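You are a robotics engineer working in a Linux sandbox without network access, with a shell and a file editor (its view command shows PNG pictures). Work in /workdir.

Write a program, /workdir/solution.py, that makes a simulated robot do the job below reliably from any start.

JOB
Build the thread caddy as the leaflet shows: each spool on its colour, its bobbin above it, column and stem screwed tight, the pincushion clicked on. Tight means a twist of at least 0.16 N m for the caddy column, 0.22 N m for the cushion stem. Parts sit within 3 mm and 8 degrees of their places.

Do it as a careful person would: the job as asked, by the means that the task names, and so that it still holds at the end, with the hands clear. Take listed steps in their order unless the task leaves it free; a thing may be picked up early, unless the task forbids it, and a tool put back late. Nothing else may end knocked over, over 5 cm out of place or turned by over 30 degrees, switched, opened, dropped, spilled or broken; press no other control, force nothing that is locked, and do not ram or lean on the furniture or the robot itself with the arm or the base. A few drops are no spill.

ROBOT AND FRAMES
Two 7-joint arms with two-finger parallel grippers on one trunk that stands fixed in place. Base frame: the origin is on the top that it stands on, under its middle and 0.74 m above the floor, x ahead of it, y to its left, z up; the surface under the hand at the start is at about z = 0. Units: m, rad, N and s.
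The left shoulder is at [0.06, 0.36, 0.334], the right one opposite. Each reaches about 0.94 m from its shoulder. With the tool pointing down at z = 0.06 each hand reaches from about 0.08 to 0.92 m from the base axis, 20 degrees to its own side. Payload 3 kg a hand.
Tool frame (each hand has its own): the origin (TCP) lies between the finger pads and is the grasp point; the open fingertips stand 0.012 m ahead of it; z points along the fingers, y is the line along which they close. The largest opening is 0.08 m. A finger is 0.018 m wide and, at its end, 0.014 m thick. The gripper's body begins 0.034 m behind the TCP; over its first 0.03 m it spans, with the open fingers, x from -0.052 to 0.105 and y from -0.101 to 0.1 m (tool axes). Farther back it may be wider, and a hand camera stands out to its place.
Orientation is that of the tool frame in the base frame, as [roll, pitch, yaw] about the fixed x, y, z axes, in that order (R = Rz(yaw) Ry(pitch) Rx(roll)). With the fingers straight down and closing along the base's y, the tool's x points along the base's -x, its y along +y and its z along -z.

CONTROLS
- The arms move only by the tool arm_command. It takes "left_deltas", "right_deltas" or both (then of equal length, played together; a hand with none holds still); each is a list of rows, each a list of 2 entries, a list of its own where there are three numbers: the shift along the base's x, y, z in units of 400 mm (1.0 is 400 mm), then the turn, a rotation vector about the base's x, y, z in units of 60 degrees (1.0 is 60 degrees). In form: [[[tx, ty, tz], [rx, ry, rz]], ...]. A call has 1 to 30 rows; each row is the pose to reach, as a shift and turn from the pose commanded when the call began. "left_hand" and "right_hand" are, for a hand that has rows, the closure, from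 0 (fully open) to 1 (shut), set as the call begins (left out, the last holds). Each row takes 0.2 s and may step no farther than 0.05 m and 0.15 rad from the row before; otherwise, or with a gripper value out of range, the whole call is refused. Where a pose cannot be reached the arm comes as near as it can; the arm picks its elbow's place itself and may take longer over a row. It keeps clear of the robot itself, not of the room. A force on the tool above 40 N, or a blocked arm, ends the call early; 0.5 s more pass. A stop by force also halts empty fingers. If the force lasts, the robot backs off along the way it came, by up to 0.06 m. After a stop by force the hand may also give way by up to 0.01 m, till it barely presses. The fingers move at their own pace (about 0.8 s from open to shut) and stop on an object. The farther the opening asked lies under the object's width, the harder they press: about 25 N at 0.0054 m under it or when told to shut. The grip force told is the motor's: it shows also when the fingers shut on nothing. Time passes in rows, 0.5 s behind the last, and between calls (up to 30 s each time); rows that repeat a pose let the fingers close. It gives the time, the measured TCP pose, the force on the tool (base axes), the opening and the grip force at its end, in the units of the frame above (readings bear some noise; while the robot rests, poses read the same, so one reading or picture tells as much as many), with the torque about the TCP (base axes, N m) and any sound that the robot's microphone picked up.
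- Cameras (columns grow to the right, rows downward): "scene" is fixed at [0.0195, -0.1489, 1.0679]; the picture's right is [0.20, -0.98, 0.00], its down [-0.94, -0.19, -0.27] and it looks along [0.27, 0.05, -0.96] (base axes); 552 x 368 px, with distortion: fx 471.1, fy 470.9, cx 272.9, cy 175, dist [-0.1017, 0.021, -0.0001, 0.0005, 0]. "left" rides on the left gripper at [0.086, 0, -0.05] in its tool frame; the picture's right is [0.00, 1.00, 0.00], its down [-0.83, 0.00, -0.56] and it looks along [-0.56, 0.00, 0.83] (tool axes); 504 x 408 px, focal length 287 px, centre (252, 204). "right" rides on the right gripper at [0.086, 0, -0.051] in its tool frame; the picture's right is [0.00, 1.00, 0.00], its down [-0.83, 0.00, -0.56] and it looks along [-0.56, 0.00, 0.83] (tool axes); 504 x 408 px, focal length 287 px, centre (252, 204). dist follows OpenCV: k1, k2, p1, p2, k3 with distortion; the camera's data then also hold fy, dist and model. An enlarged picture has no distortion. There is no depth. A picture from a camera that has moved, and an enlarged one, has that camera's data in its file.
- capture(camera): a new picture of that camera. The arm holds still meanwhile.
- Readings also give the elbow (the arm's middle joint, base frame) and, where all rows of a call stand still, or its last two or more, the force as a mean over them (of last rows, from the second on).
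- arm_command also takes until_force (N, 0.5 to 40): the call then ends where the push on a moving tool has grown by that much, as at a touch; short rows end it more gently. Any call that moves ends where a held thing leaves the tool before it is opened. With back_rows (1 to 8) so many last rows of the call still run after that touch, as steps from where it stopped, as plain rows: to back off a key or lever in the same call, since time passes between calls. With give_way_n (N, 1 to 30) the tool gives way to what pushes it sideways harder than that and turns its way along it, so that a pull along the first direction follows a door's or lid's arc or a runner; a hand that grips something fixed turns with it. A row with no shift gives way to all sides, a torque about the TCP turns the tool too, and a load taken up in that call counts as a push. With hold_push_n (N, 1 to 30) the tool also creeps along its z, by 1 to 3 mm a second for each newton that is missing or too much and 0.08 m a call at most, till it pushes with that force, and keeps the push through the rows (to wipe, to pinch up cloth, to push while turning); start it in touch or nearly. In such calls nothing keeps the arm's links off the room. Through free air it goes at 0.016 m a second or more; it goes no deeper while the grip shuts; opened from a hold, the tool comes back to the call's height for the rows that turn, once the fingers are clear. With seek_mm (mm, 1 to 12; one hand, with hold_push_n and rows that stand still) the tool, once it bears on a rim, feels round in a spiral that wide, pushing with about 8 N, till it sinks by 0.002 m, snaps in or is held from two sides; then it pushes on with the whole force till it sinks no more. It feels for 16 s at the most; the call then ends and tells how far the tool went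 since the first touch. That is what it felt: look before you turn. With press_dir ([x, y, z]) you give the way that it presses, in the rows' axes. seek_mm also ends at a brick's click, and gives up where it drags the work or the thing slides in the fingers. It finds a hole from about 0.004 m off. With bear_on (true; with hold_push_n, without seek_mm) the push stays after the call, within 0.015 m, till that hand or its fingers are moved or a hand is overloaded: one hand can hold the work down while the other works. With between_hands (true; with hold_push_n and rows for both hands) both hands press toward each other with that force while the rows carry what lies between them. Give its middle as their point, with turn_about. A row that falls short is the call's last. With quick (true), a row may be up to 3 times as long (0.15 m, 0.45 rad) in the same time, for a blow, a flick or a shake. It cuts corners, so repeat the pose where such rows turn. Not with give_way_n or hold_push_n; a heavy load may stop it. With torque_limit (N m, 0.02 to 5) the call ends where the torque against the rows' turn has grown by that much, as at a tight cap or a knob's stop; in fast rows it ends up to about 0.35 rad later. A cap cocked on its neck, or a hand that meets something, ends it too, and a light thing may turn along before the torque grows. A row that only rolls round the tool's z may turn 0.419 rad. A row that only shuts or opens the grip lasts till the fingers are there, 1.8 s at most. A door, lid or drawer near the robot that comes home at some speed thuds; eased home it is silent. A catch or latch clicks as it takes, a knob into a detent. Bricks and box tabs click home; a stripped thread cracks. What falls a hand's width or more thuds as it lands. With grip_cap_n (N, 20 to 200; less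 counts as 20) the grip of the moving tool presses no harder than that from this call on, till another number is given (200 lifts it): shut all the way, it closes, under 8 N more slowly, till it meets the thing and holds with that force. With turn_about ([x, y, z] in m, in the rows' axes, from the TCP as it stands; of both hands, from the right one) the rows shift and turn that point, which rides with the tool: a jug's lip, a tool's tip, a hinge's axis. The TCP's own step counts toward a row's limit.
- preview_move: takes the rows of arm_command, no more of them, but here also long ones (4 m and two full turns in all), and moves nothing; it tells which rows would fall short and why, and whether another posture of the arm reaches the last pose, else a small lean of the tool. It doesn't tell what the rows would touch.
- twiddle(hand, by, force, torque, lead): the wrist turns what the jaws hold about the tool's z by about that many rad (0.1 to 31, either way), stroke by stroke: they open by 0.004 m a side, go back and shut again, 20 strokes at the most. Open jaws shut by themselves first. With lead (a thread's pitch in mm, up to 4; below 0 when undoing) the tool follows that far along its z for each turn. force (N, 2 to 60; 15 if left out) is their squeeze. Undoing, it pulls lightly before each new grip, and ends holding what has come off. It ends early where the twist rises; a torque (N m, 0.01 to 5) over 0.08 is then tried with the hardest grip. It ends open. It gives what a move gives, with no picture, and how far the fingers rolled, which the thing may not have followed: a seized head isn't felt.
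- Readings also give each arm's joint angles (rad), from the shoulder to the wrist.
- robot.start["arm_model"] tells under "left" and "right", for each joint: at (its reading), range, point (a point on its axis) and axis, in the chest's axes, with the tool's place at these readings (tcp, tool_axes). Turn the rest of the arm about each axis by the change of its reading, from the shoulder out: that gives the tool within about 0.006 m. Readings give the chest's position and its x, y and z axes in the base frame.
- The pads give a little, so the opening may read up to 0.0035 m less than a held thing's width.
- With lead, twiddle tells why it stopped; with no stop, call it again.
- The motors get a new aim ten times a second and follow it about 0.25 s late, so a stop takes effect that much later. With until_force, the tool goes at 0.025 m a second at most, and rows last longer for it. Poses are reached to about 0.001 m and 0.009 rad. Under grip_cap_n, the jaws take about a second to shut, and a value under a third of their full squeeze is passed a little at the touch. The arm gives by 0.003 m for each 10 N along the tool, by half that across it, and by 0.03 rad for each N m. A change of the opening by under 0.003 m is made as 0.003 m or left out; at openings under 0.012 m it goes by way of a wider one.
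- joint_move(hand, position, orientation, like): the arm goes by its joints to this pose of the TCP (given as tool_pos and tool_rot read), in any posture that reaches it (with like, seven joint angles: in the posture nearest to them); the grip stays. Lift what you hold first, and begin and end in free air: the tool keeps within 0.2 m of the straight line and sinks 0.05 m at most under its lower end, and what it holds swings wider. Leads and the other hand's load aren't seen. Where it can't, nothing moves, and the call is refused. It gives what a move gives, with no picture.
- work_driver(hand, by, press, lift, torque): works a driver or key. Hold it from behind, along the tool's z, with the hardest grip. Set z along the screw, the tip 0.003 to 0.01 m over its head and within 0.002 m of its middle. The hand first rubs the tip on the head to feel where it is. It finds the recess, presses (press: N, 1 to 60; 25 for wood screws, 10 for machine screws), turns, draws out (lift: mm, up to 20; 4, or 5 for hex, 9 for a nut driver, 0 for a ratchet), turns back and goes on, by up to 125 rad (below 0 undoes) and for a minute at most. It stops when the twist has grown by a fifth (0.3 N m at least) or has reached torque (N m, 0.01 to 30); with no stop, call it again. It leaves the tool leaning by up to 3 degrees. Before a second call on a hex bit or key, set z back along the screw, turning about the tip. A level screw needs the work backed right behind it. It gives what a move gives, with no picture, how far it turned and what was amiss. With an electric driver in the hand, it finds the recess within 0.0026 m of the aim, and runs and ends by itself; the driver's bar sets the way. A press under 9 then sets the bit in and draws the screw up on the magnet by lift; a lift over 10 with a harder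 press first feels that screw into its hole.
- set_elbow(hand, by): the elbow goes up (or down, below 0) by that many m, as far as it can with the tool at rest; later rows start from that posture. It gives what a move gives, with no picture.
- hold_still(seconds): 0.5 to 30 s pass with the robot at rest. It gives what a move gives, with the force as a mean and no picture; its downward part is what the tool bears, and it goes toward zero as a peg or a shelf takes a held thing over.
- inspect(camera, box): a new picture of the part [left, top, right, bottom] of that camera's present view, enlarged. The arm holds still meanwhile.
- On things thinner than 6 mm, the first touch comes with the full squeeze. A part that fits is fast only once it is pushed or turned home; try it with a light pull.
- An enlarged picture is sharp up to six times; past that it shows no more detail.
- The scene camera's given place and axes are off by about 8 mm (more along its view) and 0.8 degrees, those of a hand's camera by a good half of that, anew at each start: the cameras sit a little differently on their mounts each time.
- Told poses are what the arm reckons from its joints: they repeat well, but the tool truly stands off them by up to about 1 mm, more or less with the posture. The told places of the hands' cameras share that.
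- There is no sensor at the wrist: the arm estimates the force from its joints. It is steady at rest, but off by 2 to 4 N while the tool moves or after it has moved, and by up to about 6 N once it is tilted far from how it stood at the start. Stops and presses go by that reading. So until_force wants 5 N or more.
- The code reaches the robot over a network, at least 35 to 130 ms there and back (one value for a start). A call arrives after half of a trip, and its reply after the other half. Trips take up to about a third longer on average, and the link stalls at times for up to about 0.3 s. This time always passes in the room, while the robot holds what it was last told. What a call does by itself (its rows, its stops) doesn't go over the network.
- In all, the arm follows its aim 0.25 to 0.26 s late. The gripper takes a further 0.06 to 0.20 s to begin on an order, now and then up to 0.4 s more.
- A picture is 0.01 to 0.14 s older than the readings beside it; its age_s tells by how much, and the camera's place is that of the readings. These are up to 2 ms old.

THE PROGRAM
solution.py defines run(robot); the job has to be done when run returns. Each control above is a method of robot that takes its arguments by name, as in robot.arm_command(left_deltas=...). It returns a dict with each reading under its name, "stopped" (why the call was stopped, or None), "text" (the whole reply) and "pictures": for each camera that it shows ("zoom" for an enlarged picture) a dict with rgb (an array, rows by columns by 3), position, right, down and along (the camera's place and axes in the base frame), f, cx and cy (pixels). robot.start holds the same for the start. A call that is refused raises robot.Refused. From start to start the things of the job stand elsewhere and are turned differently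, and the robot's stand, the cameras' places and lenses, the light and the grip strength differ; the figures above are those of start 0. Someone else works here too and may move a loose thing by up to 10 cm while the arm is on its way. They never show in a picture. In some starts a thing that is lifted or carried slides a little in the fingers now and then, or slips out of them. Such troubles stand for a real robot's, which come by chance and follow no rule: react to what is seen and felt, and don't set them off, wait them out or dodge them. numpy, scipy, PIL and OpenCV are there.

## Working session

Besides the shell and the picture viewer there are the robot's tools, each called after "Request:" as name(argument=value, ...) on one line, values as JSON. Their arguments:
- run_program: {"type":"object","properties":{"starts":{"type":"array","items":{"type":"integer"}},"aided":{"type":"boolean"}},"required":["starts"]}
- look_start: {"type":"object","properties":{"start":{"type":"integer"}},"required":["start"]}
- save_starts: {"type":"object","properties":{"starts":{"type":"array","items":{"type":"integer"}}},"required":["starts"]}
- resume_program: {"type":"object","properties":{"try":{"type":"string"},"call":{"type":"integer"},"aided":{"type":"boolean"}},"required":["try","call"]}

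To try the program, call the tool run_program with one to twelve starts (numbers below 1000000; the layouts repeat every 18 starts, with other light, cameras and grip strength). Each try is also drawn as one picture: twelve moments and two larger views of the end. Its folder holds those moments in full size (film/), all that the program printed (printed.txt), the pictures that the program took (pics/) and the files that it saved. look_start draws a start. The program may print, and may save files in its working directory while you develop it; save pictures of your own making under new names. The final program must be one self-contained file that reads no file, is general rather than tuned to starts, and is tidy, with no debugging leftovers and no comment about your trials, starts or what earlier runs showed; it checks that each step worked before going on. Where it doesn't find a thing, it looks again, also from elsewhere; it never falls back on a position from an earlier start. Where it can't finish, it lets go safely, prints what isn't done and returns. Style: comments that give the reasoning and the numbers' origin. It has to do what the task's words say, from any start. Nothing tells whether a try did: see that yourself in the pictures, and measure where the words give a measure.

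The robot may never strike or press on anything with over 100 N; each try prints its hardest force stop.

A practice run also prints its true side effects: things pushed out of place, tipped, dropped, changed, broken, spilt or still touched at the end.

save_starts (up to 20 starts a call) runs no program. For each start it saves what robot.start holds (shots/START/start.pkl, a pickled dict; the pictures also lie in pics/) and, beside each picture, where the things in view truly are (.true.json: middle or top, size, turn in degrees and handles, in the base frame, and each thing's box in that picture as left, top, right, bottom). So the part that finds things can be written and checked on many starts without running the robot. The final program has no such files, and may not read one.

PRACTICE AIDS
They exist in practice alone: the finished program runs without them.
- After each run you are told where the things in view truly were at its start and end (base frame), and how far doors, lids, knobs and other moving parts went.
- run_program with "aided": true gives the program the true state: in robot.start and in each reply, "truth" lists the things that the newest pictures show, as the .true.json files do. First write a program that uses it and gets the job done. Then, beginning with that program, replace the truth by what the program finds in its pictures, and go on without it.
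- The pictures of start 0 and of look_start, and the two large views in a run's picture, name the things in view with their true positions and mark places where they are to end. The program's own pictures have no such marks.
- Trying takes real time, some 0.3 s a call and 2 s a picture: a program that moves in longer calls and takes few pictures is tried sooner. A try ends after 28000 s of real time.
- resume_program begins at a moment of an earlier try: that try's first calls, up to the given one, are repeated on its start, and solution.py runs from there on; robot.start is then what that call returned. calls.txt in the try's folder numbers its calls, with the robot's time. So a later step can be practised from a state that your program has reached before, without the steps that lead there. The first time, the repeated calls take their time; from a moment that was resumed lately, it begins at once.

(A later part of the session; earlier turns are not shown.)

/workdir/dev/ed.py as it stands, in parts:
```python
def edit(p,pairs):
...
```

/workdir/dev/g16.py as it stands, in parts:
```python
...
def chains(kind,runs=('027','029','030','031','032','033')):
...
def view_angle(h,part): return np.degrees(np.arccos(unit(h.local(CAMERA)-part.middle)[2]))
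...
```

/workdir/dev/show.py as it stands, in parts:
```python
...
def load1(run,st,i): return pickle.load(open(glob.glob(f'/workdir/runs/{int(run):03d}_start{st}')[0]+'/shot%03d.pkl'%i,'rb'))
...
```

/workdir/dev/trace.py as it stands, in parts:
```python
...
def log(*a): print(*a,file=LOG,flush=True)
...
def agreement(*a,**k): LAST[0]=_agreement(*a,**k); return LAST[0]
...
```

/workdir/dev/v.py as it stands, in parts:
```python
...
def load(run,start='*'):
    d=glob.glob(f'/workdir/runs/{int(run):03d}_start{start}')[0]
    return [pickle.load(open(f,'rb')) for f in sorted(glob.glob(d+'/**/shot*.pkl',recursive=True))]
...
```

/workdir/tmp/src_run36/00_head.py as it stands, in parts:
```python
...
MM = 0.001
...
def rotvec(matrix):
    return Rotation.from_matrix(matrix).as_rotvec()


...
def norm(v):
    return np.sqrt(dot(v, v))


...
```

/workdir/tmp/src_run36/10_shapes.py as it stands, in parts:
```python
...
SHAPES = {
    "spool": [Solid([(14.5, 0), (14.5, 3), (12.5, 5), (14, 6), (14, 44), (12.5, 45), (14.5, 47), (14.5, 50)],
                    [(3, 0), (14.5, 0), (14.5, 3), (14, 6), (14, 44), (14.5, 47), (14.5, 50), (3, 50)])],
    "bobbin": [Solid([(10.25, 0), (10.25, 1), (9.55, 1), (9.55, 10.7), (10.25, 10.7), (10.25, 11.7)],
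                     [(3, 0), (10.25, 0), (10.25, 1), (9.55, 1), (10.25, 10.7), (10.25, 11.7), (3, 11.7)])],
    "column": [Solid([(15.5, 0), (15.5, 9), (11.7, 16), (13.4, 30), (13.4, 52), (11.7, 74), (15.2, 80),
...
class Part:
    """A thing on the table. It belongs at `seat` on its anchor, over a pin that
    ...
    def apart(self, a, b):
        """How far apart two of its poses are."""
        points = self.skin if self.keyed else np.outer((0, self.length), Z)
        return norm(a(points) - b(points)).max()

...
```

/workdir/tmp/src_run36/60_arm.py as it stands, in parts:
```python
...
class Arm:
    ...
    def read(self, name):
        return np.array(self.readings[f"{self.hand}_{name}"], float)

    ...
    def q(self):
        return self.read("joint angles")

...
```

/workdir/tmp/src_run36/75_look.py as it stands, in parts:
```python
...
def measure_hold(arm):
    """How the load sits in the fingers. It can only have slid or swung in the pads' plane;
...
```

```bash
cd /workdir; cat src/10_shapes.py; cat dev/g7.py; cat dev/g19.py
```

```text
# ---------------------------------------------------------------- the parts

class Solid:
    """A turned piece. The profile is (radius, height) in mm from the bottom up;
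    rings are its sharp edges and colour borders; `at` is its axis in the part."""

    def __init__(self, profile, rings=(), at=(0, 0, 0)):
        self.r, self.h = np.array(profile, float).T * MM
        self.at = np.array(at, float)
        # Other corners of the profile show only where they form the outline.
        closed = np.array([(0, profile[0][1]), *profile, (0, profile[-1][1])], float)
        faces = np.diff(closed, axis=0)[:, ::-1] * [1, -1]
        self.circles = [(np.array(ring) * MM, None) for ring in rings] + [
            (np.array(corner) * MM, faces[i:i + 2]) for i, corner in enumerate(profile) if i and corner not in rings]

    def moved(self, to):
        twin = copy.copy(self)
        twin.at = to
        return twin

    def edges(self, eye, step):
        """Points and tangents of its rings and of its outline as seen from eye."""
        eye = eye - self.at
        points, tangents = [], []
        for (r, h), faces in self.circles:
            a = np.linspace(0, 2 * np.pi, max(12, int(2 * np.pi * r / step)), endpoint=False)
            if faces is not None:
                facing = faces @ np.array([eye[0] * np.cos(a) + eye[1] * np.sin(a) - r, eye[2] - h + 0 * a])
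                a = a[facing[0] * facing[1] < 0]
            points.append(np.c_[r * np.cos(a), r * np.sin(a), h + 0 * a])
            tangents.append(np.c_[-np.sin(a), np.cos(a), 0 * a])
        for r0, h0, r1, h1 in zip(self.r, self.h, self.r[1:], self.h[1:]):
            if h1 - h0 < 2 * MM:
                continue
            # A cone's outline lies where its normal is square to the line of sight.
            cosine = (r0 + (r1 - r0) / (h1 - h0) * (eye[2] - h0)) / max(norm(eye[:2]), 1e-6)
            if abs(cosine) < 1:
                n = max(1, int(np.hypot(h1 - h0, r1 - r0) / step))
                for a in bearing(eye) + np.arccos(cosine) * np.array([-1, 1]):
                    line = (r1 - r0) * toward(a) + (h1 - h0) * Z
                    points.append(r0 * toward(a) + h0 * Z + np.outer((np.arange(n) + 0.5) / n, line))
                    tangents.append(np.tile(unit(line), (n, 1)))
        return np.vstack(points) + self.at, np.vstack(tangents)

    def hides(self, points, eye, grow):
        """Which points it covers from eye. A line of sight can enter it only
        next to a profile height or where it passes closest to the axis."""
        points = points - self.at
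        ray = eye - self.at - points
        rise = np.where(np.abs(ray[:, 2:]) < 1e-6, 1e-6, ray[:, 2:])
        levels = np.r_[self.h - 0.2 * MM, self.h + 0.2 * MM]
        closest = -dot(points[:, :2], ray[:, :2]) / np.maximum(dot(ray[:, :2], ray[:, :2]), 1e-12)
        t = np.clip(np.c_[(levels - points[:, 2:]) / rise, closest], 0.002, 1)
        q = points[:, None] + t[..., None] * ray[:, None]
        inside = norm(q[..., :2]) < np.interp(q[..., 2], self.h, self.r) + grow
        return np.any(inside & (q[..., 2] > self.h[0] + 0.1 * MM) & (q[..., 2] < self.h[-1] - 0.1 * MM), 1)

    def skin(self, step):
        """Points all over its surface."""
        r, h = np.r_[0, self.r, 0], np.r_[self.h[0], self.h, self.h[-1]]
        profile = np.vstack([np.linspace(a, b, int(norm(b - a) / step) + 1, endpoint=False)
                             for a, b in zip(np.c_[r, h], np.c_[r, h][1:])])
        return np.vstack([circle(r, h, int(2 * np.pi * r / step) + 1) for r, h in profile]) + self.at


class Rim:
    """A tray's rim, 270 by 250 mm, 12 mm high and 4 mm wide."""
    half, h = np.array([0.135, 0.125]), np.array([0.0, 0.012])
    r = half

    def sides(self, step, inset, end):
        points, tangents = [], []
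        for axis, sign in itertools.product((0, 1), (-1, 1)):
            along = np.arange(end - self.half[1 - axis], self.half[1 - axis] - end, step)
            points.append(np.outer(along, np.eye(3)[1 - axis]) + sign * (self.half[axis] - inset) * np.eye(3)[axis])
            tangents.append(np.tile(np.eye(3)[1 - axis], (len(along), 1)))
        return np.vstack(points) + self.h[1] * Z, np.vstack(tangents)

    def edges(self, eye, step):
        return self.sides(step, 0, 0.015)

    def hides(self, points, eye, grow):
        return np.zeros(len(points), bool)

    def skin(self, step):
        """3 mm lower than it is, for the fingertips may rest on it to take a bobbin out of a corner."""
        return np.vstack([self.sides(step, inset, 0)[0] for inset in (0, 4 * MM)]) - 3 * MM * Z


def circle(radius, height, n=16):
    a = np.linspace(0, 2 * np.pi, n, endpoint=False)
    return np.c_[radius * np.cos(a), radius * np.sin(a), np.full(n, height)]


def peg(at):
    return Solid([(2.5, 0), (2.5, 66), (1.3, 68)], [(12.5, 0)], at)


def peg_circle(colours, radius, z):
    """The pegs go round anticlockwise in this order, the first at the part's -x."""
    return {c: radius * toward(np.pi + 2 * np.pi * i / len(colours)) + z * Z for i, c in enumerate(colours)}


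# Sizes were measured by triangulation with calibrated hand cameras. The order
# of the colours is the leaflet's, and so is blue above red.
BASE_TOP, COLUMN_TOP, TIER_TOP, HUB_TOP, CUSHION_SEAT = 0.022, 0.088, 0.010, 0.026, 0.0795
PEG_LENGTH, SPOOL_LENGTH = 0.068, 0.050
LOWER = peg_circle(("red", "orange", "yellow", "green", "teal"), 0.053, BASE_TOP)
UPPER = peg_circle(("blue", "purple", "pink"), 0.045, TIER_TOP)

SHAPES = {
    "spool": [Solid([(14.5, 0), (14.5, 3), (12.5, 5), (14, 6), (14, 44), (12.5, 45), (14.5, 47), (14.5, 50)],
                    [(3, 0), (14.5, 0), (14.5, 3), (14, 6), (14, 44), (14.5, 47), (14.5, 50), (3, 50)])],
    "bobbin": [Solid([(10.25, 0), (10.25, 1), (9.55, 1), (9.55, 10.7), (10.25, 10.7), (10.25, 11.7)],
                     [(3, 0), (10.25, 0), (10.25, 1), (9.55, 1), (10.25, 10.7), (10.25, 11.7), (3, 11.7)])],
    "column": [Solid([(15.5, 0), (15.5, 9), (11.7, 16), (13.4, 30), (13.4, 52), (11.7, 74), (15.2, 80),
                      (15.2, 88), (3.9, 88), (3.9, 120), (2.6, 122)],
                     [(15.5, 0), (15.2, 80), (15.2, 88), (3.9, 88), (2.6, 122)])],
    "stem": [Solid([(14, 0), (14, 9), (10.5, 15), (12.3, 26), (12.3, 55), (10.7, 63), (24, 72), (24, 78),
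                    (6, 78), (6, 84), (4.2, 86)], [(14, 0), (24, 72), (24, 78), (6, 78), (4.2, 86)])],
    "cushion": [Solid([(23, 0), (23, 9), (22, 9), (24.7, 16), (23.6, 23), (18.5, 30), (11.5, 33), (1, 34)],
                      [(23, 0), (23, 9), (22, 9)])],
    "tier": [Solid([(64, 0), (64, 8), (62, 10), (14, 10), (14, 26)], [(64, 0), (64, 8), (14, 26), (4.25, 26)]),
             *map(peg, UPPER.values())],
    "base": [Solid([(78, 0), (78, 12), (74, 15), (74, 20), (72, 22), (4, 22), (4, 30), (2.8, 31)],
                   [(78, 12), (74, 15), (72, 22), (2.8, 31)]), *map(peg, LOWER.values())],
    "tray": [Rim()],
}
# The height (mm) of the outline by which each is known from above.
FACES = {"spool": 50, "bobbin": 11.7, "column": 88, "stem": 78, "cushion": 16, "tier": 9, "base": 21, "tray": 12}
# Red, green and blue as the hand cameras see each colour, the strongest scaled to 1.
TINTS = {"red": (1, .40, .38), "orange": (1, .60, .34), "yellow": (1, .83, .35), "green": (.70, 1, .58),
         "teal": (.52, 1, .94), "blue": (.55, .67, 1), "purple": (.88, .60, 1), "pink": (1, .66, .70)}


class Part:
    """A thing on the table. It belongs at `seat` on its anchor, over a pin that
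    stands `pin` high above that seat."""

    def __init__(self, kind, colour=None, anchor=None, seat=None, pin=None):
        self.kind, self.colour, self.anchor, self.seat, self.pin = kind, colour, anchor, seat, pin
        self.name = f"{colour} {kind}" if colour else kind
        self.solids = SHAPES[kind]
        self.radius, self.length = self.solids[0].r.max(), self.solids[0].h[-1]
        self.face, self.middle = FACES[kind] * MM, self.length / 2 * Z
        self.skin = np.vstack([s.skin(5 * MM) for s in self.solids])
        self.pose = None  # middle of its underside, z along its axis; None while lost or held
        self.fitted = False

    @property
    def home(self):
        return self.anchor.pose * Pose(self.seat)

    @property
    def on_pin(self):
        return self.pose is not None and self.anchor.fitted and self.apart(self.pose, self.home) < 7 * MM

    @property
    def keyed(self):
        """Whether a turn about its own axis shows: it has pegs."""
        return len(self.solids) > 1

    def rests_on(self, piece):
        return self is piece or (self.anchor is not None and self.anchor.rests_on(piece))

    def apart(self, a, b):
        """How far apart two of its poses are."""
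        points = self.skin if self.keyed else np.outer((0, self.length), Z)
        return norm(a(points) - b(points)).max()

    def at(self, pose):
        twin = copy.copy(self)
        twin.pose = pose
        return twin

    def hides(self, points, eye, pose, grow):
        points, eye = pose.local(points), pose.local(eye)
        return np.any([s.hides(points, eye, grow) for s in self.solids], 0)

    def covers(self, point):
        """Whether the point lies over or under it."""
        ends = self.pose(np.outer(np.linspace(0, self.length, 9), Z))
        return norm((ends - point)[:, :2]).min() < self.radius

    def edges(self, pose, eye, step):
        """Its visible edge points and their tangents, in its own axes."""
        points, tangents = map(np.vstack, zip(*[s.edges(pose.local(eye), step) for s in self.solids]))
        seen = ~self.hides(pose(points), eye, pose, -0.15 * MM)
        return points[seen], tangents[seen]


def finger_boxes(gap):
    """The two fingers as boxes (low and high corner) in tool axes: pad, then the wider shank."""
    boxes = []
    for y0, y1, z0, z1, x in ((0, 0.015, -0.008, 0.012, 0.009), (0.008, 0.027, -0.04, -0.007, 0.011)):
        for side in (-1, 1):
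            low, high = sorted((side * (gap / 2 + y0), side * (gap / 2 + y1)))
            boxes.append(((-x, low, z0), (x, high, z1)))
    return np.array(boxes)


from g6 import *
def seqs(kind,runs=('029','027')):
    """(first shot, last shot before the first FEEL) of each grip"""
    out=[]
    for r in runs:
      for d in sorted(glob.glob(f'/workdir/runs/{r}_start*')):
        L=open(d+'/log.txt').read().split('\n'); cur=[]; on=False
        for i,l in enumerate(L):
            if "_hand': 1.0" in l: cur=[]; on=True
            if 'HOLD' in l and on and (m:=re.search(r'shot (\d+)',L[i-1])): cur.append(int(m.group(1)))
            if 'FEEL' in l and on and cur:
                on=False; k=(int(r),int(d.split('start')[1])); a,b=load1(*k,cur[0]),load1(*k,cur[-1])
                if a['load'] and a['load'][0].endswith(kind): out.append((k+(cur[-1],),a,b))
    return out
def test(kind,models):
  Q=seqs(kind); print(len(Q))
  for name,sol in models.items():
    if sol: SHAPES[kind]=[sol]
    E=[]; line=''
    for k,s0,s in Q:
        a=FA(s,kind); a.hold=first=Pose(*s0['load'][1:])
        try: measure_hold(a)
        except Setback: line+=f' {k} lost'; continue
        sw=np.degrees(rotvec(a.hold.R@first.R.T)[1]); D=(a.hold.p-first.p); d=(D-(D@first.axis)*first.axis)[0]*1000
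        sc=agreement(a.v,a.load,a.tool*a.hold); E.append((d,sw,sc))
        if abs(d)>1.4 or abs(sw)>3: line+=f'\n   {k} {s["load"][0]} ({d:.1f} {D@first.axis*1000:.1f} {sw:.1f})'
    E=np.array(E); print(name,'median',np.median(E,0),'std',E.std(0),'q90',np.quantile(np.abs(E),.9,axis=0),'min sc',E[:,2].min(),line,flush=True)
if __name__=='__main__':
  def bob(r,extra): return Solid([(10.25, 0), (10.25, 1), (r, 1), (r, 10.7), (10.25, 10.7), (10.25, 11.7)],[(3, 0), (10.25, 0), (10.25, 1), (10.25, 10.7), (10.25, 11.7), (3, 11.7)]+[(r,1)]*extra)
  test('bobbin',dict(E=bob(9.55,1)))
from g16 import *
for k,cur,first,name in chains('bobbin'):
    ang=view_angle(first,Part('bobbin'))
    if 20<ang<65: continue
    h=first; line=''; worst=0
    for i in cur:
        a=FA(load1(*k,i),'bobbin'); a.hold=h
        try: measure_hold(a); h=a.hold; d=a.load.apart(h,first)*1000; line+=' %.1f(%.2f)'%(d,agreement(a.v,a.load,a.tool*h)); worst=max(worst,d)
        except Setback: line+=' lost'; worst=9
    if worst>1.4: print(k,cur[0],name,'%.0f'%ang,line)
```

```bash
cd /workdir; cat dev/g16.py; cat dev/g6.py | head -30; cat dev/ed.py; cat src/70_plan.py
```

```text
# sequence replay of all hold measurements with different rules for the final choice
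from g7 import *
import t,sys
def chains(kind,runs=('027','029','030','031','032','033')):
    out=[]
    for r in runs:
      for d in sorted(glob.glob(f'/workdir/runs/{r}_start*')):
        L=open(d+'/log.txt').read().split('\n'); cur=[]; on=False; k=(int(r),int(d.split('start')[1]))
        for i,l in enumerate(L):
            if "_hand': 1.0" in l: cur=[]; on=True
            if ('HOLD' in l or 'in measure_hold' in l) and on and (m:=re.search(r'shot (\d+)',L[i-1])): cur.append(int(m.group(1)))
            if 'FEEL' in l and on and cur:
                on=False; a=load1(*k,cur[0])
                if a['load'] and a['load'][0].endswith(kind): out.append((k,cur,Pose(*a['load'][1:]),a['load'][0]))
    return out
def view_angle(h,part): return np.degrees(np.arccos(unit(h.local(CAMERA)-part.middle)[2]))
if __name__=='__main__':
  for kind in sys.argv[1:]:
    rec=[]
    def measure(view, part, expected, guesses, shifts, spread, others=(), axes=np.eye(3)):
        rated = []
        for guess in guesses:
            merits = evidence(view, part, guess, shifts, others)
            rated.append((merits.max(), guess.shifted(shifts[merits.argmax()])))
        starts = [expected, *(pose for _, pose in sorted(rated, key=lambda r: -r[0])[:4])]
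        poses = [fit([view], part, start, spread, others, expected, axes, 0.8 * MM) for start in starts]
        poses+=[fit([view], part, expected, np.array(spread)*[k,1,k,1,k,1], others, expected, axes, 0.8 * MM) for k in (.1,.05)]
        F=[]
        for p in poses:
            _,px,nr=outline(view,part,p); a=dot(sample(view.field,px),doubled(nr)); _,first,inv,cnt=np.unique(np.round(px/4),axis=0,return_index=True,return_inverse=True,return_counts=True)
            h=view.tool.inverse()*p; F.append(dict(p=h.p,R=h.R,a=a,first=first,cnt=cnt[inv.ravel()]))
        rec[-1]['c']=F; raise Setback()
    t.measure=measure
    for k,cur,first,name in chains(kind):
        for i in cur:
            a=FA(load1(*k,i),kind); a.hold=first; rec.append(dict(key=k+(i,),name=name,first=(first.p,first.R),angle=view_angle(first,a.load)))
            try: measure_hold(a)
            except Setback: pass
    pickle.dump(rec,open(f'../tmp/cands_{kind}.pkl','wb')); print(kind,len(rec),flush=True)
from g5 import *
class FA:
    def __init__(s,sh,kind):
        s.v=view_of(sh); s.tool=s.v.tool; s.load=Part(kind); s.hold=Pose(*sh['load'][1:])
    def check_grip(s): pass
    def look(s,p): return s.v
if __name__=='__main__':
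  H=holds('cushion'); S=[load1(*h) for h in H]
  top=[(23.6, 23), (18.5, 30), (11.5, 33), (1, 34)]
  for name,sol in dict(old=SHAPES['cushion'][0],
     A=Solid([(23,0),(23,9),(21.7,9),(24.7,17),*top],[(23,0),(23,9),(21.7,9)]),
     B=Solid([(23,0),(23,9),(21.3,9),(24.7,16),*top],[(23,0),(23,9),(21.3,9)]),
     C=Solid([(23,0),(23,9),(22,9),(24.7,16),*top],[(23,0),(23,9),(22,9)])).items():
    SHAPES['cushion']=[sol]; line=''; last=None; E=[]
    for h,s in zip(H,S):
        a=FA(s,'cushion')
        if h[:2]!=last: line+=f'\n  {h[1]}:'; last=h[:2]; first=a.hold
        measure_hold(a); sw=np.degrees(rotvec(a.hold.R@first.R.T)[1]); d=(a.hold.p-first.p); d=(d-(d@first.axis)*first.axis)[0]*1000
        sc=agreement(a.v,a.load,a.tool*a.hold)
        line+=f' ({d:.1f} {sw:.1f})'; E.append((d,sw,sc))
    E=np.array(E); print(name,E.mean(0),E.std(0),np.abs(E).max(0),line.replace('\n',''),flush=True)
def edit(p,pairs):
    p='/workdir/src/'+p; s=open(p).read()
    for a,b in pairs:
        if isinstance(a,tuple):
            i=s.index(a[0]); j=s.index(a[1],i) if a[1] else len(s); s=s[:i]+b+s[j:]
        else:
            assert s.count(a)==1,(p,a,s.count(a)); s=s.replace(a,b)
    open(p,'w').write(s)
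# ---------------------------------------------------------------- choosing grips

HEADINGS = np.radians(np.arange(0, 360, 10))
# Tilts of the fingers against the vertical. At the last ones the camera or the hand's back just clears the table.
TILTS = (0, -0.25, 0.25, -0.5, 0.5, -0.7, 0.7, -0.92, 0.92, -1.06, 1.06, 0.56, 0.6, -0.86, -0.96)
STEEPEST = 1.15  # tilted any farther, the hand's body would lie on the table
# Costs: 1 stands for 8 mm of room beside the hand. A transfer under EASY is taken
# as it is, or under RIGHTING if the hand has to tilt by a right angle to stand the part up.
# An approach over WORST is worth its risk only if there is no other, and then up to LAST_RESORT.
EASY, RIGHTING, WORST, LAST_RESORT = 4.0, 5.5, 6.0, 10.0
ROOMY = 0.07  # free space round a spot in which a leaning hand can work
LOOK_RISE = 0.025  # from this far over its pin a held spool no longer hides the pin's tip
# N m that the wrist has to feel: a quarter more than the task asks, for its estimate is rough.
SCREWS = {"column": 0.20, "stem": 0.28}
FASTENED = (*SCREWS, "cushion")
# The TCP's height on a part, and its width there. The pads reach from 12 mm ahead of
# the TCP to 7 mm behind it. The tier is taken by a peg: the palm does not fit between them.
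GRIPS = {"spool": (0.045, 0.029), "bobbin": (0.015, 0.0205), "column": (0.091, 0.031),
         "stem": (0.078, 0.048), "cushion": (0.017, 0.049), "tier": (0.071, 0.005)}


def thickness(part, hold):
    """How far it keeps the pads apart, held by its two ends or else by its sides."""
    return part.length if abs(hold.axis[1]) > 0.7 else GRIPS[part.kind][1]


def opening(part, hold):
    """Open jaws stand this far apart for it: 5 mm of play a side."""
    return thickness(part, hold) + 0.010


@dataclass
class Approach:
    """A way straight down to a tool pose, from a posture above it."""
    arm: Arm
    tool: Pose
    hold: Pose  # the part in tool axes
    above: np.ndarray
    cost: float
    drop: float = 0.0  # how far over its seat the part is let go


@dataclass
class Transfer:
    """One arm takes a part and puts it on a spot of the table, or else where it belongs."""
    part: Part
    take: Approach
    put: Approach
    spot: Pose = None

    @property
    def cost(self):
        return self.take.cost + self.put.cost


@contextmanager
def supposing(poses):
    """For planning: as if these parts stood at these poses, or (None) were gone."""
    real = {part: part.pose for part in poses}
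    for part, pose in poses.items():
        part.pose = pose
    try:
        yield
    finally:
        for part, pose in real.items():
            part.pose = pose


def tops(balls):
    """Only the highest of the balls that stand over each square millimetre."""
    balls = balls[np.argsort(-balls[:, 2])]
    return balls[np.unique(np.round(balls[:, :2] / MM) @ [1, 1e4], return_index=True)[1]]


def room_above(tool, boxes, balls):
    """The least clearance on the way straight down to a tool pose whose y is level. A ball
    that lies beyond a box in a level or downward direction does so all the way up."""
    down = np.arctan2(-tool.R[2, 0], -tool.R[2, 2])
    angles = np.clip(np.pi / 4 * (np.round(down / (np.pi / 4)) + np.arange(-3, 4)), down - np.pi / 2, down + np.pi / 2)
    directions = np.c_[np.sin(angles), np.cos(angles)]
    ends = dot(np.where(directions > 0, boxes[:, 1:, ::2], boxes[:, :1, ::2]), directions)
    centres = tool.local(balls[:, :3]).T
    beyond = ((directions @ centres[::2])[None] - ends[..., None]).max(1)
    beside = np.maximum(boxes[:, 0, 1:2] - centres[1], centres[1] - boxes[:, 1, 1:2])
    distance = np.sqrt((np.maximum(beyond, 0) ** 2 + np.maximum(beside, 0) ** 2).min(0)) - balls[:, 3]
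    return distance.min(initial=AMPLE)


def best_approach(arm, part, options, watched, watch_from, limit):
    """The cheapest of the options (tool pose, hold) to come down to with open jaws, or
    None. Costs are for little room, a tilted hand, a strained arm, likeness to a try that
    failed, and watched points that the camera can't see when it is watch_from higher."""
    scene, chain, boxes = arm.scene, arm.chain, hand_boxes(opening(part, options[0][1]))
    if lowest(options[0][0], HAND_BOXES) < scene.floor(watched.mean(0)) + 3 * MM:
        return None
    space, others = Space(arm, but=part), scene.near(watched[0], part)
    near = space.things[norm((space.things[:, :3] - watched[0])[:, :2]) < 0.25]
    near = tops(near[near[:, 2] + near[:, 3] > lowest(options[0][0], boxes) - 2 * MM])
    rated = []
    for tool, hold in options:
        pitch = np.pi - tool.lean
        cost = 1.25 * pitch ** 2 + 0.25 * (pitch > 0.1) + arm.misgiving(tool)
        if cost < limit and (room := room_above(tool, boxes, near)) > 2 * MM:
            rated.append((cost + 0.008 / room, tool, hold))
    best = None
    for cost, tool, hold in sorted(rated, key=lambda r: r[0]):
        postures = chain.postures(tool) if cost < limit else np.zeros((0, 7))
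        postures = postures[np.argsort(chain.strain(postures))[:32:8]]
        postures = postures[cost + chain.strain(postures) < limit]
        if not len(postures) or clearance(tool, HAND_BOXES, space.robot) < HAND_KEEPS:
            continue
        eye = tool(CAMERA) + watch_from * Z
        cost += 2 * np.any([o.hides(watched, eye, o.pose, MM) for o in others] or [False], 0).mean()
        loaded = np.vstack([boxes, load_box(part, hold)])
        starts = (tool.shifted(rise * Z) for rise in np.arange(watch_from, 0.3, 0.01) if cost < limit)
        start = next((s for s in starts if clearance(s, loaded, near, scene.safe_level) > 0.018), None)
        for q in postures if start else ():
            room = space.room(q, HAND_BOXES)
            if np.all(room > (2 * MM, 0)) and (above := chain.follow(q, start)) is not None:
                robot = min(room[1], space.room(above, HAND_BOXES)[1])
                total = cost + max(chain.strain(q), chain.strain(above)) + 40 * (AMPLE - HAND_KEEPS - robot)
                if robot > 0 and total < limit and space.room(above, loaded)[0] > 2 * MM:
                    best, limit = Approach(arm, tool, hold, above, total), total
                    break
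    return best


def grips(part, tilt):
    """Sets of options (tool pose, hold) that close square to the part's axis, each with
    a cost. Within a set the part sits alike in the fingers."""
    def options(pose, attitudes, height, tips, back=0.0):
        """The TCP is at this height on the part, short of its axis by `back`; the fingertips keep off the floor."""
        tools = [Pose(pose(height * Z) - back * np.sign(pitch) * toward(heading), hand_axes(heading, pitch))
                 for heading, pitch in attitudes if abs(pitch) < STEEPEST]
        tools = [t.shifted(max(0, floor + tips - lowest(t, finger_boxes(0))) * Z) for t in tools]
        return [(tool, tool.inverse() * pose) for tool in tools]

    def sets(pose):
        headings, height = (bearing(pose.axis), bearing(-pose.axis)), GRIPS[part.kind][0]
        attitudes = [(heading, tilt) for heading in HEADINGS] if pose.lean < 0.1 else list(
            zip(headings, (tilt - pose.lean, tilt + pose.lean)))
        if pose.lies:
            # By its head it can be stood up; by its middle or foot it can at least be laid elsewhere.
            places = [min(height, part.length), part.length / 2] + [4 * MM] * (part.kind in SCREWS)
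            for heading, place, (cost, tips) in itertools.product(headings, places, ((0, 3), (0.8, 7.5), (2, 11.5))):
                if tips * MM < part.radius:
                    yield cost, options(pose, [(heading, tilt)], place, tips * MM)
                    # A spool or bobbin that has rolled up against something still has its ends free.
                    if part.colour and place == part.length / 2 and abs(pose.axis[2]) < 0.1:
                        yield cost + 2, options(pose, [(heading + np.pi / 2, tilt)], place, tips * MM)
        elif part.kind == "tier":
            for at, attitude in itertools.product(UPPER.values(), attitudes[::3]):
                on_peg = options(pose * Pose(at_height(at, 0)), [attitude], height, 0)
                yield 0, [(tool, tool.inverse() * pose) for tool, _ in on_peg]
        elif part.kind == "bobbin":
            # The pads' edge crosses its axis 3 mm over its underside, or at most 8 mm: the hand stays
            # higher to clear a rim or spools, or a tilted one stops short to keep off a pedestal.
            corner = 0.012 * abs(np.sin(tilt)) - 0.009 * np.cos(tilt)
            for cost, tips, short in ((0, 3, 0), (0.5, 3, 3), (0.8, 5.5, 0), (1.5, 3, 5), (1.8, 5.5, 2.5), (2, 7.5, 0)):
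                if abs(tilt) > 0.4 or not short:
                    back = corner + short * MM / np.tan(max(abs(tilt), 0.4))
                    yield cost, options(pose, attitudes, 0, tips * MM, max(back, 0))
        else:
            yield 0, options(pose, attitudes, height, 3 * MM)

    skin, poses = part.pose(part.skin), [part.pose]
    floor = skin[:, 2].min()
    if part.colour:  # spools and bobbins are alike at both ends
        poses.append(part.pose * Pose(part.length * Z, spin(X, np.pi)))
    return [(cost, found) for pose in poses for cost, found in sets(pose)
            if found and clearance(found[0][0], HAND_BOXES, as_balls(skin)) > MM]


def ways_to_take(arms, part, tilts=TILTS, limit=WORST):
    """The best approach of each arm for each way of holding the part, the cheapest first."""
    ways, watched = [], part.pose(circle(part.radius, part.face, 8))
    for arm, tilt in itertools.product(arms, tilts):
        for cost, options in grips(part, tilt):
            if way := best_approach(arm, part, options, watched, 0.05, limit - cost):
                ways.append(replace(way, cost=way.cost + cost))
    return sorted(ways, key=lambda way: way.cost)


def way_to_put(arm, part, hold, spot=None, limit=WORST):
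    """The best approach that brings the part, held like this, home or else to a spot."""
    home, pin = (part.home, part.pin) if spot is None else (spot, 0.02)
    turns = [0] if part.keyed and spot is None else HEADINGS
    if home.lies:  # the turn about the part's axis that brings the hand on top
        turns = [bearing(-home.R[2]) - bearing(hold.R[2])]
    # Where the palm would meet the stem's cap, a spool is let go short of its seat and slides
    # the rest. So is a bobbin, if the fingertips reach past it or the hand would meet the table.
    best, drops = None, (0, 0.009, 0.018) if part.kind == "spool" and spot is None else (0,)
    if part.kind == "bobbin" and not home.lies:
        least = np.clip(2 * MM - lowest(hold.inverse(), finger_boxes(0)), 0, 0.011)
        drops = (least, 0.02) if spot else (least,)
    for drop in drops:
        options = [(home * Pose(drop * Z, spin(Z, a)) * hold.inverse(), hold) for a in turns]
        tool, bottom = options[0][0], home(part.skin)[:, 2].min()
        if np.pi - tool.lean < STEEPEST and lowest(tool, finger_boxes(0)) > bottom + MM:
            watched = home(circle(4 * MM, pin, 6))
            if way := best_approach(arm, part, options, watched, pin + LOOK_RISE - drop, limit - 100 * drop):
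                best = replace(way, cost=way.cost + 100 * drop, drop=drop)
                limit = best.cost
    return best


def in_line(hold):
    """Whether the wrist's roll would turn the held part about its own axis."""
    return hold.axis[2] < -np.cos(0.03) and norm(hold.p[:2]) < 1.8 * MM


def best_transfer(part, takes, spot=None, limit=2 * WORST):
    best = None
    for take in takes:
        if put := take.cost < limit and way_to_put(take.arm, part, take.hold, spot, min(WORST, limit - take.cost)):
            best = Transfer(part, take, put, spot)
            limit = best.cost
    return best


def free_spots(arms, part, spare=0.025):
    """Places to set a part down, in a tray or on the open table ahead of the base
    and to its right, with this much room all round; those that both arms reach well first."""
    scene = arms[0].scene
    grid = np.array([(x, y, 0) for x in np.arange(-2, 3) * 0.045 for y in np.arange(-2, 3) * 0.045])
    areas = [tray.pose for tray in scene.trays] + [scene.base.pose * Pose((0.2, y, 0)) for y in (0, -0.225)]
    points = np.vstack([area(grid) for area in areas])
    balls = np.vstack([scene.balls(part), Space(arms[0]).robot])
    balls = balls[balls[:, 2] - balls[:, 3] < 0.25]

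    def awkward(point):
        room = (norm((balls[:, :3] - point)[:, :2]) - balls[:, 3]).min() - part.radius
        reach = max(abs(norm((point - arm.chain.shoulder)[:2]) - 0.52) for arm in arms)
        return reach + 0.003 / room if room > spare else np.inf

    return [Pose(at_height(p, scene.floor(p))) for p in sorted(points, key=awkward) if awkward(p) < np.inf]


def beds(arms, part):
    """Poses in which a part can be laid down in the open, with room for a leaning hand to stand it up."""
    rests = fallen(part)
    rests += [rest * Pose(part.length * Z, spin(X, np.pi)) for rest in rests if part.colour]
    return [resting(part, rest.shifted(spot.p), spot.p[2])
            for spot in free_spots(arms, part, ROOMY)[:3] for rest in rests[::4]]


def plan(arms, part):
    """The next transfer toward fitting the part. Mostly a nearly upright hand can take it straight to its place."""
    return (best_transfer(part, ways_to_take(arms, part, TILTS[:3]), limit=2.0)
            or hard_transfer(arms, part, WORST) or hard_transfer(arms, part, LAST_RESORT))


def hard_transfer(arms, part, limit):
    """To its place if any grip makes that easy, else by way of a better spot,
    else a neighbour that is in the way goes aside first."""
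    takes = ways_to_take(arms, part, TILTS, limit)
    best = best_transfer(part, takes)
    cost = best.cost if best else np.inf
    if cost < (RIGHTING if part.pose.lies else EASY):
        return best
    first = righting(arms, part, takes) if part.pose.lies else relay(arms, part, takes, cost - 1)
    return first or clearing(arms, part, takes[0].cost - 1.5 if takes else limit) or best


def relay(arms, part, takes, limit):
    """A transfer to a spot from which the part gets home, if both together cost less than the limit."""
    for spot in free_spots(arms, part)[:6]:
        if first := best_transfer(part, takes, spot, limit - 1):
            with supposing({part: spot}):
                if best_transfer(part, ways_to_take(arms, part, TILTS[:5]), limit=min(WORST, limit - first.cost)):
                    return first
    return None


def righting(arms, part, takes):
    """A transfer that stands a fallen part up, or else lays it where that can be done."""
    def stand_up(ways, limit):
        return next(filter(None, (best_transfer(part, ways, spot, limit) for spot in spots)), None)

    spots = (free_spots(arms, part, ROOMY) or free_spots(arms, part))[:3]
    if transfer := stand_up(takes, RIGHTING):
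        return transfer
    for bed in beds(arms, part):
        if transfer := best_transfer(part, takes, bed):
            with supposing({part: bed}):
                if stand_up(ways_to_take(arms, part, TILTS[4:8]), RIGHTING - 0.5):
                    return transfer
    return stand_up(takes, 2 * WORST)


def clearing(arms, part, limit):
    """A transfer that takes a loose neighbour out of the way of an approach cheaper than the limit."""
    loose = [p for p in arms[0].scene.near(part.pose.p, part) if not p.fitted]
    with supposing(dict.fromkeys(loose)):
        takes = ways_to_take(arms, part)
    if not takes or takes[0].cost >= limit:
        return None
    boxes = hand_boxes(opening(part, takes[0].hold))
    room = {p: room_above(takes[0].tool, boxes, as_balls(p.pose(p.skin))) for p in loose}
    for neighbour in sorted((p for p in loose if room[p] < 0.008), key=room.get):
        ways = ways_to_take(arms, neighbour)
        for spot in [s for s in free_spots(arms, neighbour) if norm(s.p - part.pose.p) > 0.16][:4]:
            if transfer := best_transfer(neighbour, ways, spot):
                return transfer
    return None


def viewpoint(arm, points, distance, headings, others=()):
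    """An easy posture in which the camera is aimed at the points from this far, past the others; or None."""
    space, options = Space(arm), []
    for heading, pitch in itertools.product(headings, (0, -0.25, 0.25, -0.5)):
        axes = hand_axes(heading, pitch)
        tool = Pose(points.mean(0) - axes @ (CAMERA + distance * CAMERA_AXIS), axes)
        postures = arm.chain.postures(tool)
        if len(postures) and not any(o.hides(points, tool(CAMERA), o.pose, MM).any() for o in others):
            q = postures[arm.chain.strain(postures).argmin()]
            if tool.p[0] > arm.chain.shoulder[0] and space.room(q, arm.boxes(), arm.scene.safe_level).min() > 0.02:
                options.append((arm.chain.strain(q) + abs(pitch) + arm.misgiving(tool), q))
    cost, q = min(options, key=lambda o: o[0], default=(np.inf, None))
    return q if cost < 2 else None
```

```bash
cd /workdir/dev; python3 - <<'E'
from ed import edit
edit('10_shapes.py',[
('''    """A turned piece. The profile is (radius, height) in mm from the bottom up;
    rings are its sharp edges and colour borders; `at` is its axis in the part."""

    def __init__(self, profile, rings=(), at=(0, 0, 0)):
        self.r, self.h = np.array(profile, float).T * MM
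        self.at = np.array(at, float)
''','''    """A turned piece. The profile is (radius, height) in mm from the bottom up; rings are its sharp
    edges and colour borders; `at` is its axis in the part; bore is the radius of a hole right through it."""

    def __init__(self, profile, rings=(), at=(0, 0, 0), bore=0):
        self.r, self.h = np.array(profile, float).T * MM
        self.at, self.bore = np.array(at, float), bore * MM
'''),
('''        inside = norm(q[..., :2]) < np.interp(q[..., 2], self.h, self.r) + grow
''','''        out = norm(q[..., :2])
        inside = out < np.interp(q[..., 2], self.h, self.r) + grow
        if self.bore:  # seen from its end, a spool shows its tilt only by the far end of its hole
            inside &= out[:, [len(self.h), len(self.h) - 1]].max(1, keepdims=True) > self.bore - grow
'''),
('''(14.5, 47), (14.5, 50), (3, 50)])],''','''(14.5, 47), (14.5, 50), (3, 50)], bore=3)],''')])
E
./mk.sh dev/trace.py 2>/dev/null || cat mk.sh
cat > g20.py <<'E'
from g16 import *
kind=sys.argv[1]; lim=float(sys.argv[2])
C=chains(kind,('022','023','027','029','030','031','032','033','035','036'))
print(len(C),np.histogram([view_angle(c[2],Part(kind)) for c in C],np.arange(0,121,5))[0])
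for k,cur,first,name in C:
    ang=view_angle(first,Part(kind))
    if ang>lim: continue
    for bore in (0,3):
        SHAPES[kind][0].bore=bore*MM
        h=first; line=''
        for i in cur:
            a=FA(load1(*k,i),kind); a.hold=h
            try: measure_hold(a); h=a.hold; d=a.load.apart(h,first)*1000; line+=' %.1f/%.1fdeg(%.2f)'%(d,np.degrees(rotvec(h.R@first.R.T)[1]),agreement(a.v,a.load,a.tool*h))
            except Setback: line+=' lost'
        print(k,cur[0],name,'%.0f'%ang,'bore',bore,line,flush=True)
E
OMP_NUM_THREADS=1 timeout 550 python3 g20.py spool 22
```

```text
#!/bin/bash
cat /workdir/src/[0-8]*.py "$@" > /workdir/solution.py
306 [  8   0   0   3   0   9   0  98   0   1 112   0  43   0   0  14   9   3   1   4   0   0   0   0]
(23, 22) 18 red spool 17 bore 0  0.6/0.0deg(0.89) 0.8/-0.0deg(0.82)
(23, 22) 18 red spool 17 bore 3  0.6/0.0deg(0.89) 0.8/-0.0deg(0.82)
(23, 22) 41 red spool 3 bore 0  3.1/-3.7deg(0.82) 3.1/-3.8deg(0.72)
(23, 22) 41 red spool 3 bore 3  0.2/-0.5deg(0.75) 0.4/-0.6deg(0.72)
(27, 40) 262 blue spool 1 bore 0  0.7/0.4deg(0.87) 0.9/0.3deg(0.88)
(27, 40) 262 blue spool 1 bore 3  0.6/-0.2deg(0.84) 0.8/0.0deg(0.89)
(29, 65) 149 purple spool 17 bore 0  0.4/-0.3deg(0.88) 0.7/-0.2deg(0.89) 0.8/-0.2deg(0.89)
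(29, 65) 149 purple spool 17 bore 3  0.4/-0.3deg(0.88) 0.7/-0.2deg(0.89) 0.8/-0.2deg(0.89)
(30, 59) 2 purple spool 2 bore 0  0.9/1.0deg(0.79) 0.9/0.4deg(0.96) 1.1/0.4deg(0.97)
(30, 59) 2 purple spool 2 bore 3  0.7/-0.0deg(0.80) 1.1/-0.1deg(0.93) 1.1/0.0deg(0.95)
(31, 59) 2 purple spool 2 bore 0  0.6/1.0deg(0.79) 0.8/0.4deg(0.98) 0.8/0.4deg(0.97)
(31, 59) 2 purple spool 2 bore 3  0.3/-0.1deg(0.78) 0.6/-0.1deg(0.96) 0.7/0.0deg(0.95)
(32, 59) 2 purple spool 2 bore 0  0.7/0.9deg(0.79) 1.2/0.7deg(0.98) 0.9/0.6deg(0.98)
(32, 59) 2 purple spool 2 bore 3  0.7/-0.2deg(0.79) 1.1/-0.0deg(0.95) 0.7/-0.1deg(0.95)
(33, 59) 2 purple spool 2 bore 0  0.6/1.0deg(0.80) 0.8/0.6deg(0.98) 0.9/0.5deg(0.98)
(33, 59) 2 purple spool 2 bore 3  0.7/-0.1deg(0.79) 0.6/-0.0deg(0.96) 0.6/-0.1deg(0.95)
(35, 59) 2 purple spool 2 bore 0  0.7/0.9deg(0.79) 1.1/0.5deg(0.98) 0.7/0.3deg(0.98)
(35, 59) 2 purple spool 2 bore 3  0.6/-0.1deg(0.76) 0.8/-0.1deg(0.96) 0.5/-0.1deg(0.95)
(36, 76) 161 purple spool 0 bore 0  0.4/-0.2deg(0.76) 8.1/9.6deg(0.96) 7.9/9.6deg(0.94) 8.1/9.7deg(0.90)
(36, 76) 161 purple spool 0 bore 3  0.3/-0.0deg(0.77) 0.7/0.2deg(0.94) 0.3/0.2deg(0.90) 0.5/0.1deg(0.85)
(36, 83) 128 purple spool 16 bore 0  1.1/-0.0deg(0.86) 0.7/-0.1deg(0.88) 1.1/-0.0deg(0.87)
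(36, 83) 128 purple spool 16 bore 3  1.1/-0.0deg(0.86) 0.7/-0.1deg(0.88) 1.1/-0.0deg(0.87)
```

```bash
cd /workdir; python3 - <<'E'
import re,glob
for f in sorted(glob.glob('runs/036_start*/log.txt')+glob.glob('runs/029_start*/log.txt')):
    L=open(f).read().split('\n'); part=None
    for i,l in enumerate(L):
        if l.startswith('===='): part=l[6:]
        if l.startswith('  SEAT'):
            j=i
            while 'FEEL' not in L[j]: j-=1
            k=j
            while 'DEST' not in L[k]: k-=1
            if 'stopped' in L[j-1] and part.split()[-1] in('spool','bobbin','tier'):
                print('##',f,part,L[k]); print('\n'.join(x[:135] for x in L[j-5:j+2]+[l]))
E
```

```text
## runs/029_start62/log.txt teal bobbin   DEST None l 4.95 hd   37 p -0.94 d0
  c330 t599 l arm_c  -> [265.9 144.2 109. ] gap 19.1 F[0.6 1.2 1.7] g45  
  c331 t601 l arm_c {'until_force': 7} -> [265.5 143.3 100.9] gap 19.1 F[-0.2  0.5  3. ] g44  
  FEEL left 0.8
  c332 t603 l arm_c {'until_force': 7} -> [265.5 143.6  90. ] gap 19.1 F[0.8 1.4 2.8] g44  stopped in row 3 (left hand): the force on t
  c333 t604 l arm_c {'until_force': 7} -> [265.5 143.6  90. ] gap 19.1 F[0.6 1.  2.8] g44  stopped in row 1 (left hand): the force on t
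  FEEL left 1.8
  c334 t605 l arm_c {'left_hand': 0.61875} -> [265.5 143.6  90. ] gap 30.2 F[0.6 0.9 2.2] g0  
  SEAT 0.96 [-0.17 -0.45  0.55] [262.3 140.9 72.2 | ax 0.0 0.0 | yaw -6.2]
## runs/036_start76/log.txt pink bobbin   DEST None l 3.91 hd   37 p -0.96 d0
  c955 t1631 l arm_c  -> [273.4 296.4 206.7] gap 19.3 F[ 2.2 -1.7  2.1] g27  
  c956 t1634 l arm_c {'until_force': 7} -> [273.2 295.7 196.7] gap 19.3 F[ 2.3 -1.1  1.2] g27  
  FEEL left 0.3
  c957 t1635 l arm_c {'until_force': 7} -> [273.2 295.6 188.7] gap 19.3 F[ 2.2 -1.  -0.3] g27  stopped in row 3 (left hand): the force 
  c958 t1636 l arm_c {'until_force': 7} -> [273.6 295.7 188.7] gap 19.3 F[ 2.5 -1.5  0.2] g27  stopped in row 1 (left hand): the force 
  FEEL left 2.3
  c959 t1637 l arm_c {'left_hand': 0.61875} -> [273.5 295.7 188.6] gap 30.2 F[ 2.4 -1.8 -0.5] g0  
  SEAT 0.96 [-0.56 -0.58  1.87] [269.6 293.1 169.4 | ax 0.0 0.0 | yaw 6.6]
## runs/036_start78/log.txt pink bobbin   DEST None l 2.55 hd   40 p -0.92 d0
  c663 t1239 l arm_c  -> [278.6 172.2 207.5] gap 19.2 F[-0.3  0.4  0.9] g33  
  c664 t1241 l arm_c {'until_force': 7} -> [278.4 173.  197.4] gap 19.2 F[2.8 4.5 0.9] g33  
  FEEL left 0.4
  c665 t1242 l arm_c {'until_force': 7} -> [278.4 173.2 195.3] gap 19.2 F[1.9 1.8 0.6] g33  stopped in row 2 (left hand): the force on 
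  c666 t1244 l arm_c {'until_force': 7} -> [278.3 172.8 194.2] gap 19.2 F[ 1.7  1.5 -0.2] g33  stopped in row 2 (left hand): the force 
  FEEL left 7.2
  c667 t1245 l arm_c {'left_hand': 0.61875} -> [278.5 172.8 195.5] gap 30.1 F[2.1 0.7 0. ] g0  
  SEAT 0.94 [-1.37  0.15  1.78] [274.4 168.6 170.1 | ax 0.0 0.0 | yaw -1.7]
## runs/036_start79/log.txt pink bobbin   DEST None l 3.10 hd   46 p -0.91 d0
  c805 t1462 l arm_c  -> [263.2 294.8 207.5] gap 19.5 F[ 0.   0.4 -0.1] g24  
  c806 t1464 l arm_c {'until_force': 7} -> [263.4 294.8 196.3] gap 19.5 F[ 0.2  0.4 -0.4] g24  
  FEEL left -0.1
  c807 t1466 l arm_c {'until_force': 7} -> [263.4 294.8 188.4] gap 19.5 F[ 0.2  0.1 -0.4] g24  stopped in row 3 (left hand): the force 
  c808 t1467 l arm_c {'until_force': 7} -> [263.5 294.9 188.2] gap 19.5 F[ 0.3  0.5 -0.8] g24  stopped in row 1 (left hand): the force 
  FEEL left 1.8
  c809 t1468 l arm_c {'left_hand': 0.61875} -> [263.5 294.9 188.2] gap 30.7 F[ 0.4  0.5 -1.3] g0  
  SEAT 0.96 [0.51 0.27 2.02] [260.3 291.4 169.4 | ax 0.0 0.0 | yaw 5.6]
## runs/036_start80/log.txt green bobbin   DEST None l 0.99 hd   -3 p -0.25 d0
  c325 t596 l arm_c  -> [317.4 119.4 109.4] gap 19.1 F[-1.5 -0.7 -0.1] g41  
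  c326 t598 l arm_c {'until_force': 7} -> [317.1 119.6  98.2] gap 19.1 F[-1.6  0.4  0.7] g41  
  FEEL left -0.4
  c327 t599 l arm_c {'until_force': 7} -> [317.4 119.6  89.1] gap 19.1 F[-1.1 -0.4 -0.1] g41  stopped in row 3 (left hand): the force o
  c328 t601 l arm_c {'until_force': 7} -> [317.4 119.6  89. ] gap 19.1 F[-1.4 -0.2  0.2] g41  stopped in row 1 (left hand): the force o
  FEEL left 0.4
  c329 t602 l arm_c {'left_hand': 0.61875} -> [317.4 119.6  88.9] gap 30.2 F[-1.3 -0.4 -0.1] g0  
  SEAT 0.82 [0.29 0.09 0.95] [316.9 119.4 72.0 | ax 0.0 0.0 | yaw -1.4]
## runs/036_start89/log.txt tier   DEST None l 0.20 hd  -91 p -0.00 d0
  c431 t700 l arm_c  -> [266.6   9.  217.3] gap 4.4 F[ 0.3 -0.2 -0.5] g35  
  c432 t702 l arm_c {'until_force': 7} -> [266.9   9.2 206.1] gap 4.4 F[ 0.5 -0.7  0.7] g35  
  FEEL left -0.6
  c433 t704 l arm_c {'until_force': 7} -> [266.9   9.  184.7] gap 4.6 F[ 0.9 -0.9 -0.2] g35  stopped in row 6 (left hand): the force on
  c434 t705 l arm_c {'until_force': 7} -> [266.8   8.2 184.3] gap 4.6 F[ 0.1 -0.1  1.4] g35  stopped in row 1 (left hand): the force on
  FEEL left 3.6
  c435 t706 l arm_c {'left_hand': 0.8125} -> [266.3   9.4 184.2] gap 15.5 F[ 0.3 -0.7  0.6] g0  
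  SEAT 0.68 [-0.14 -0.17 -0.13] [311.6 14.5 109.9 | ax 0.0 0.0 | yaw 6.3]
```

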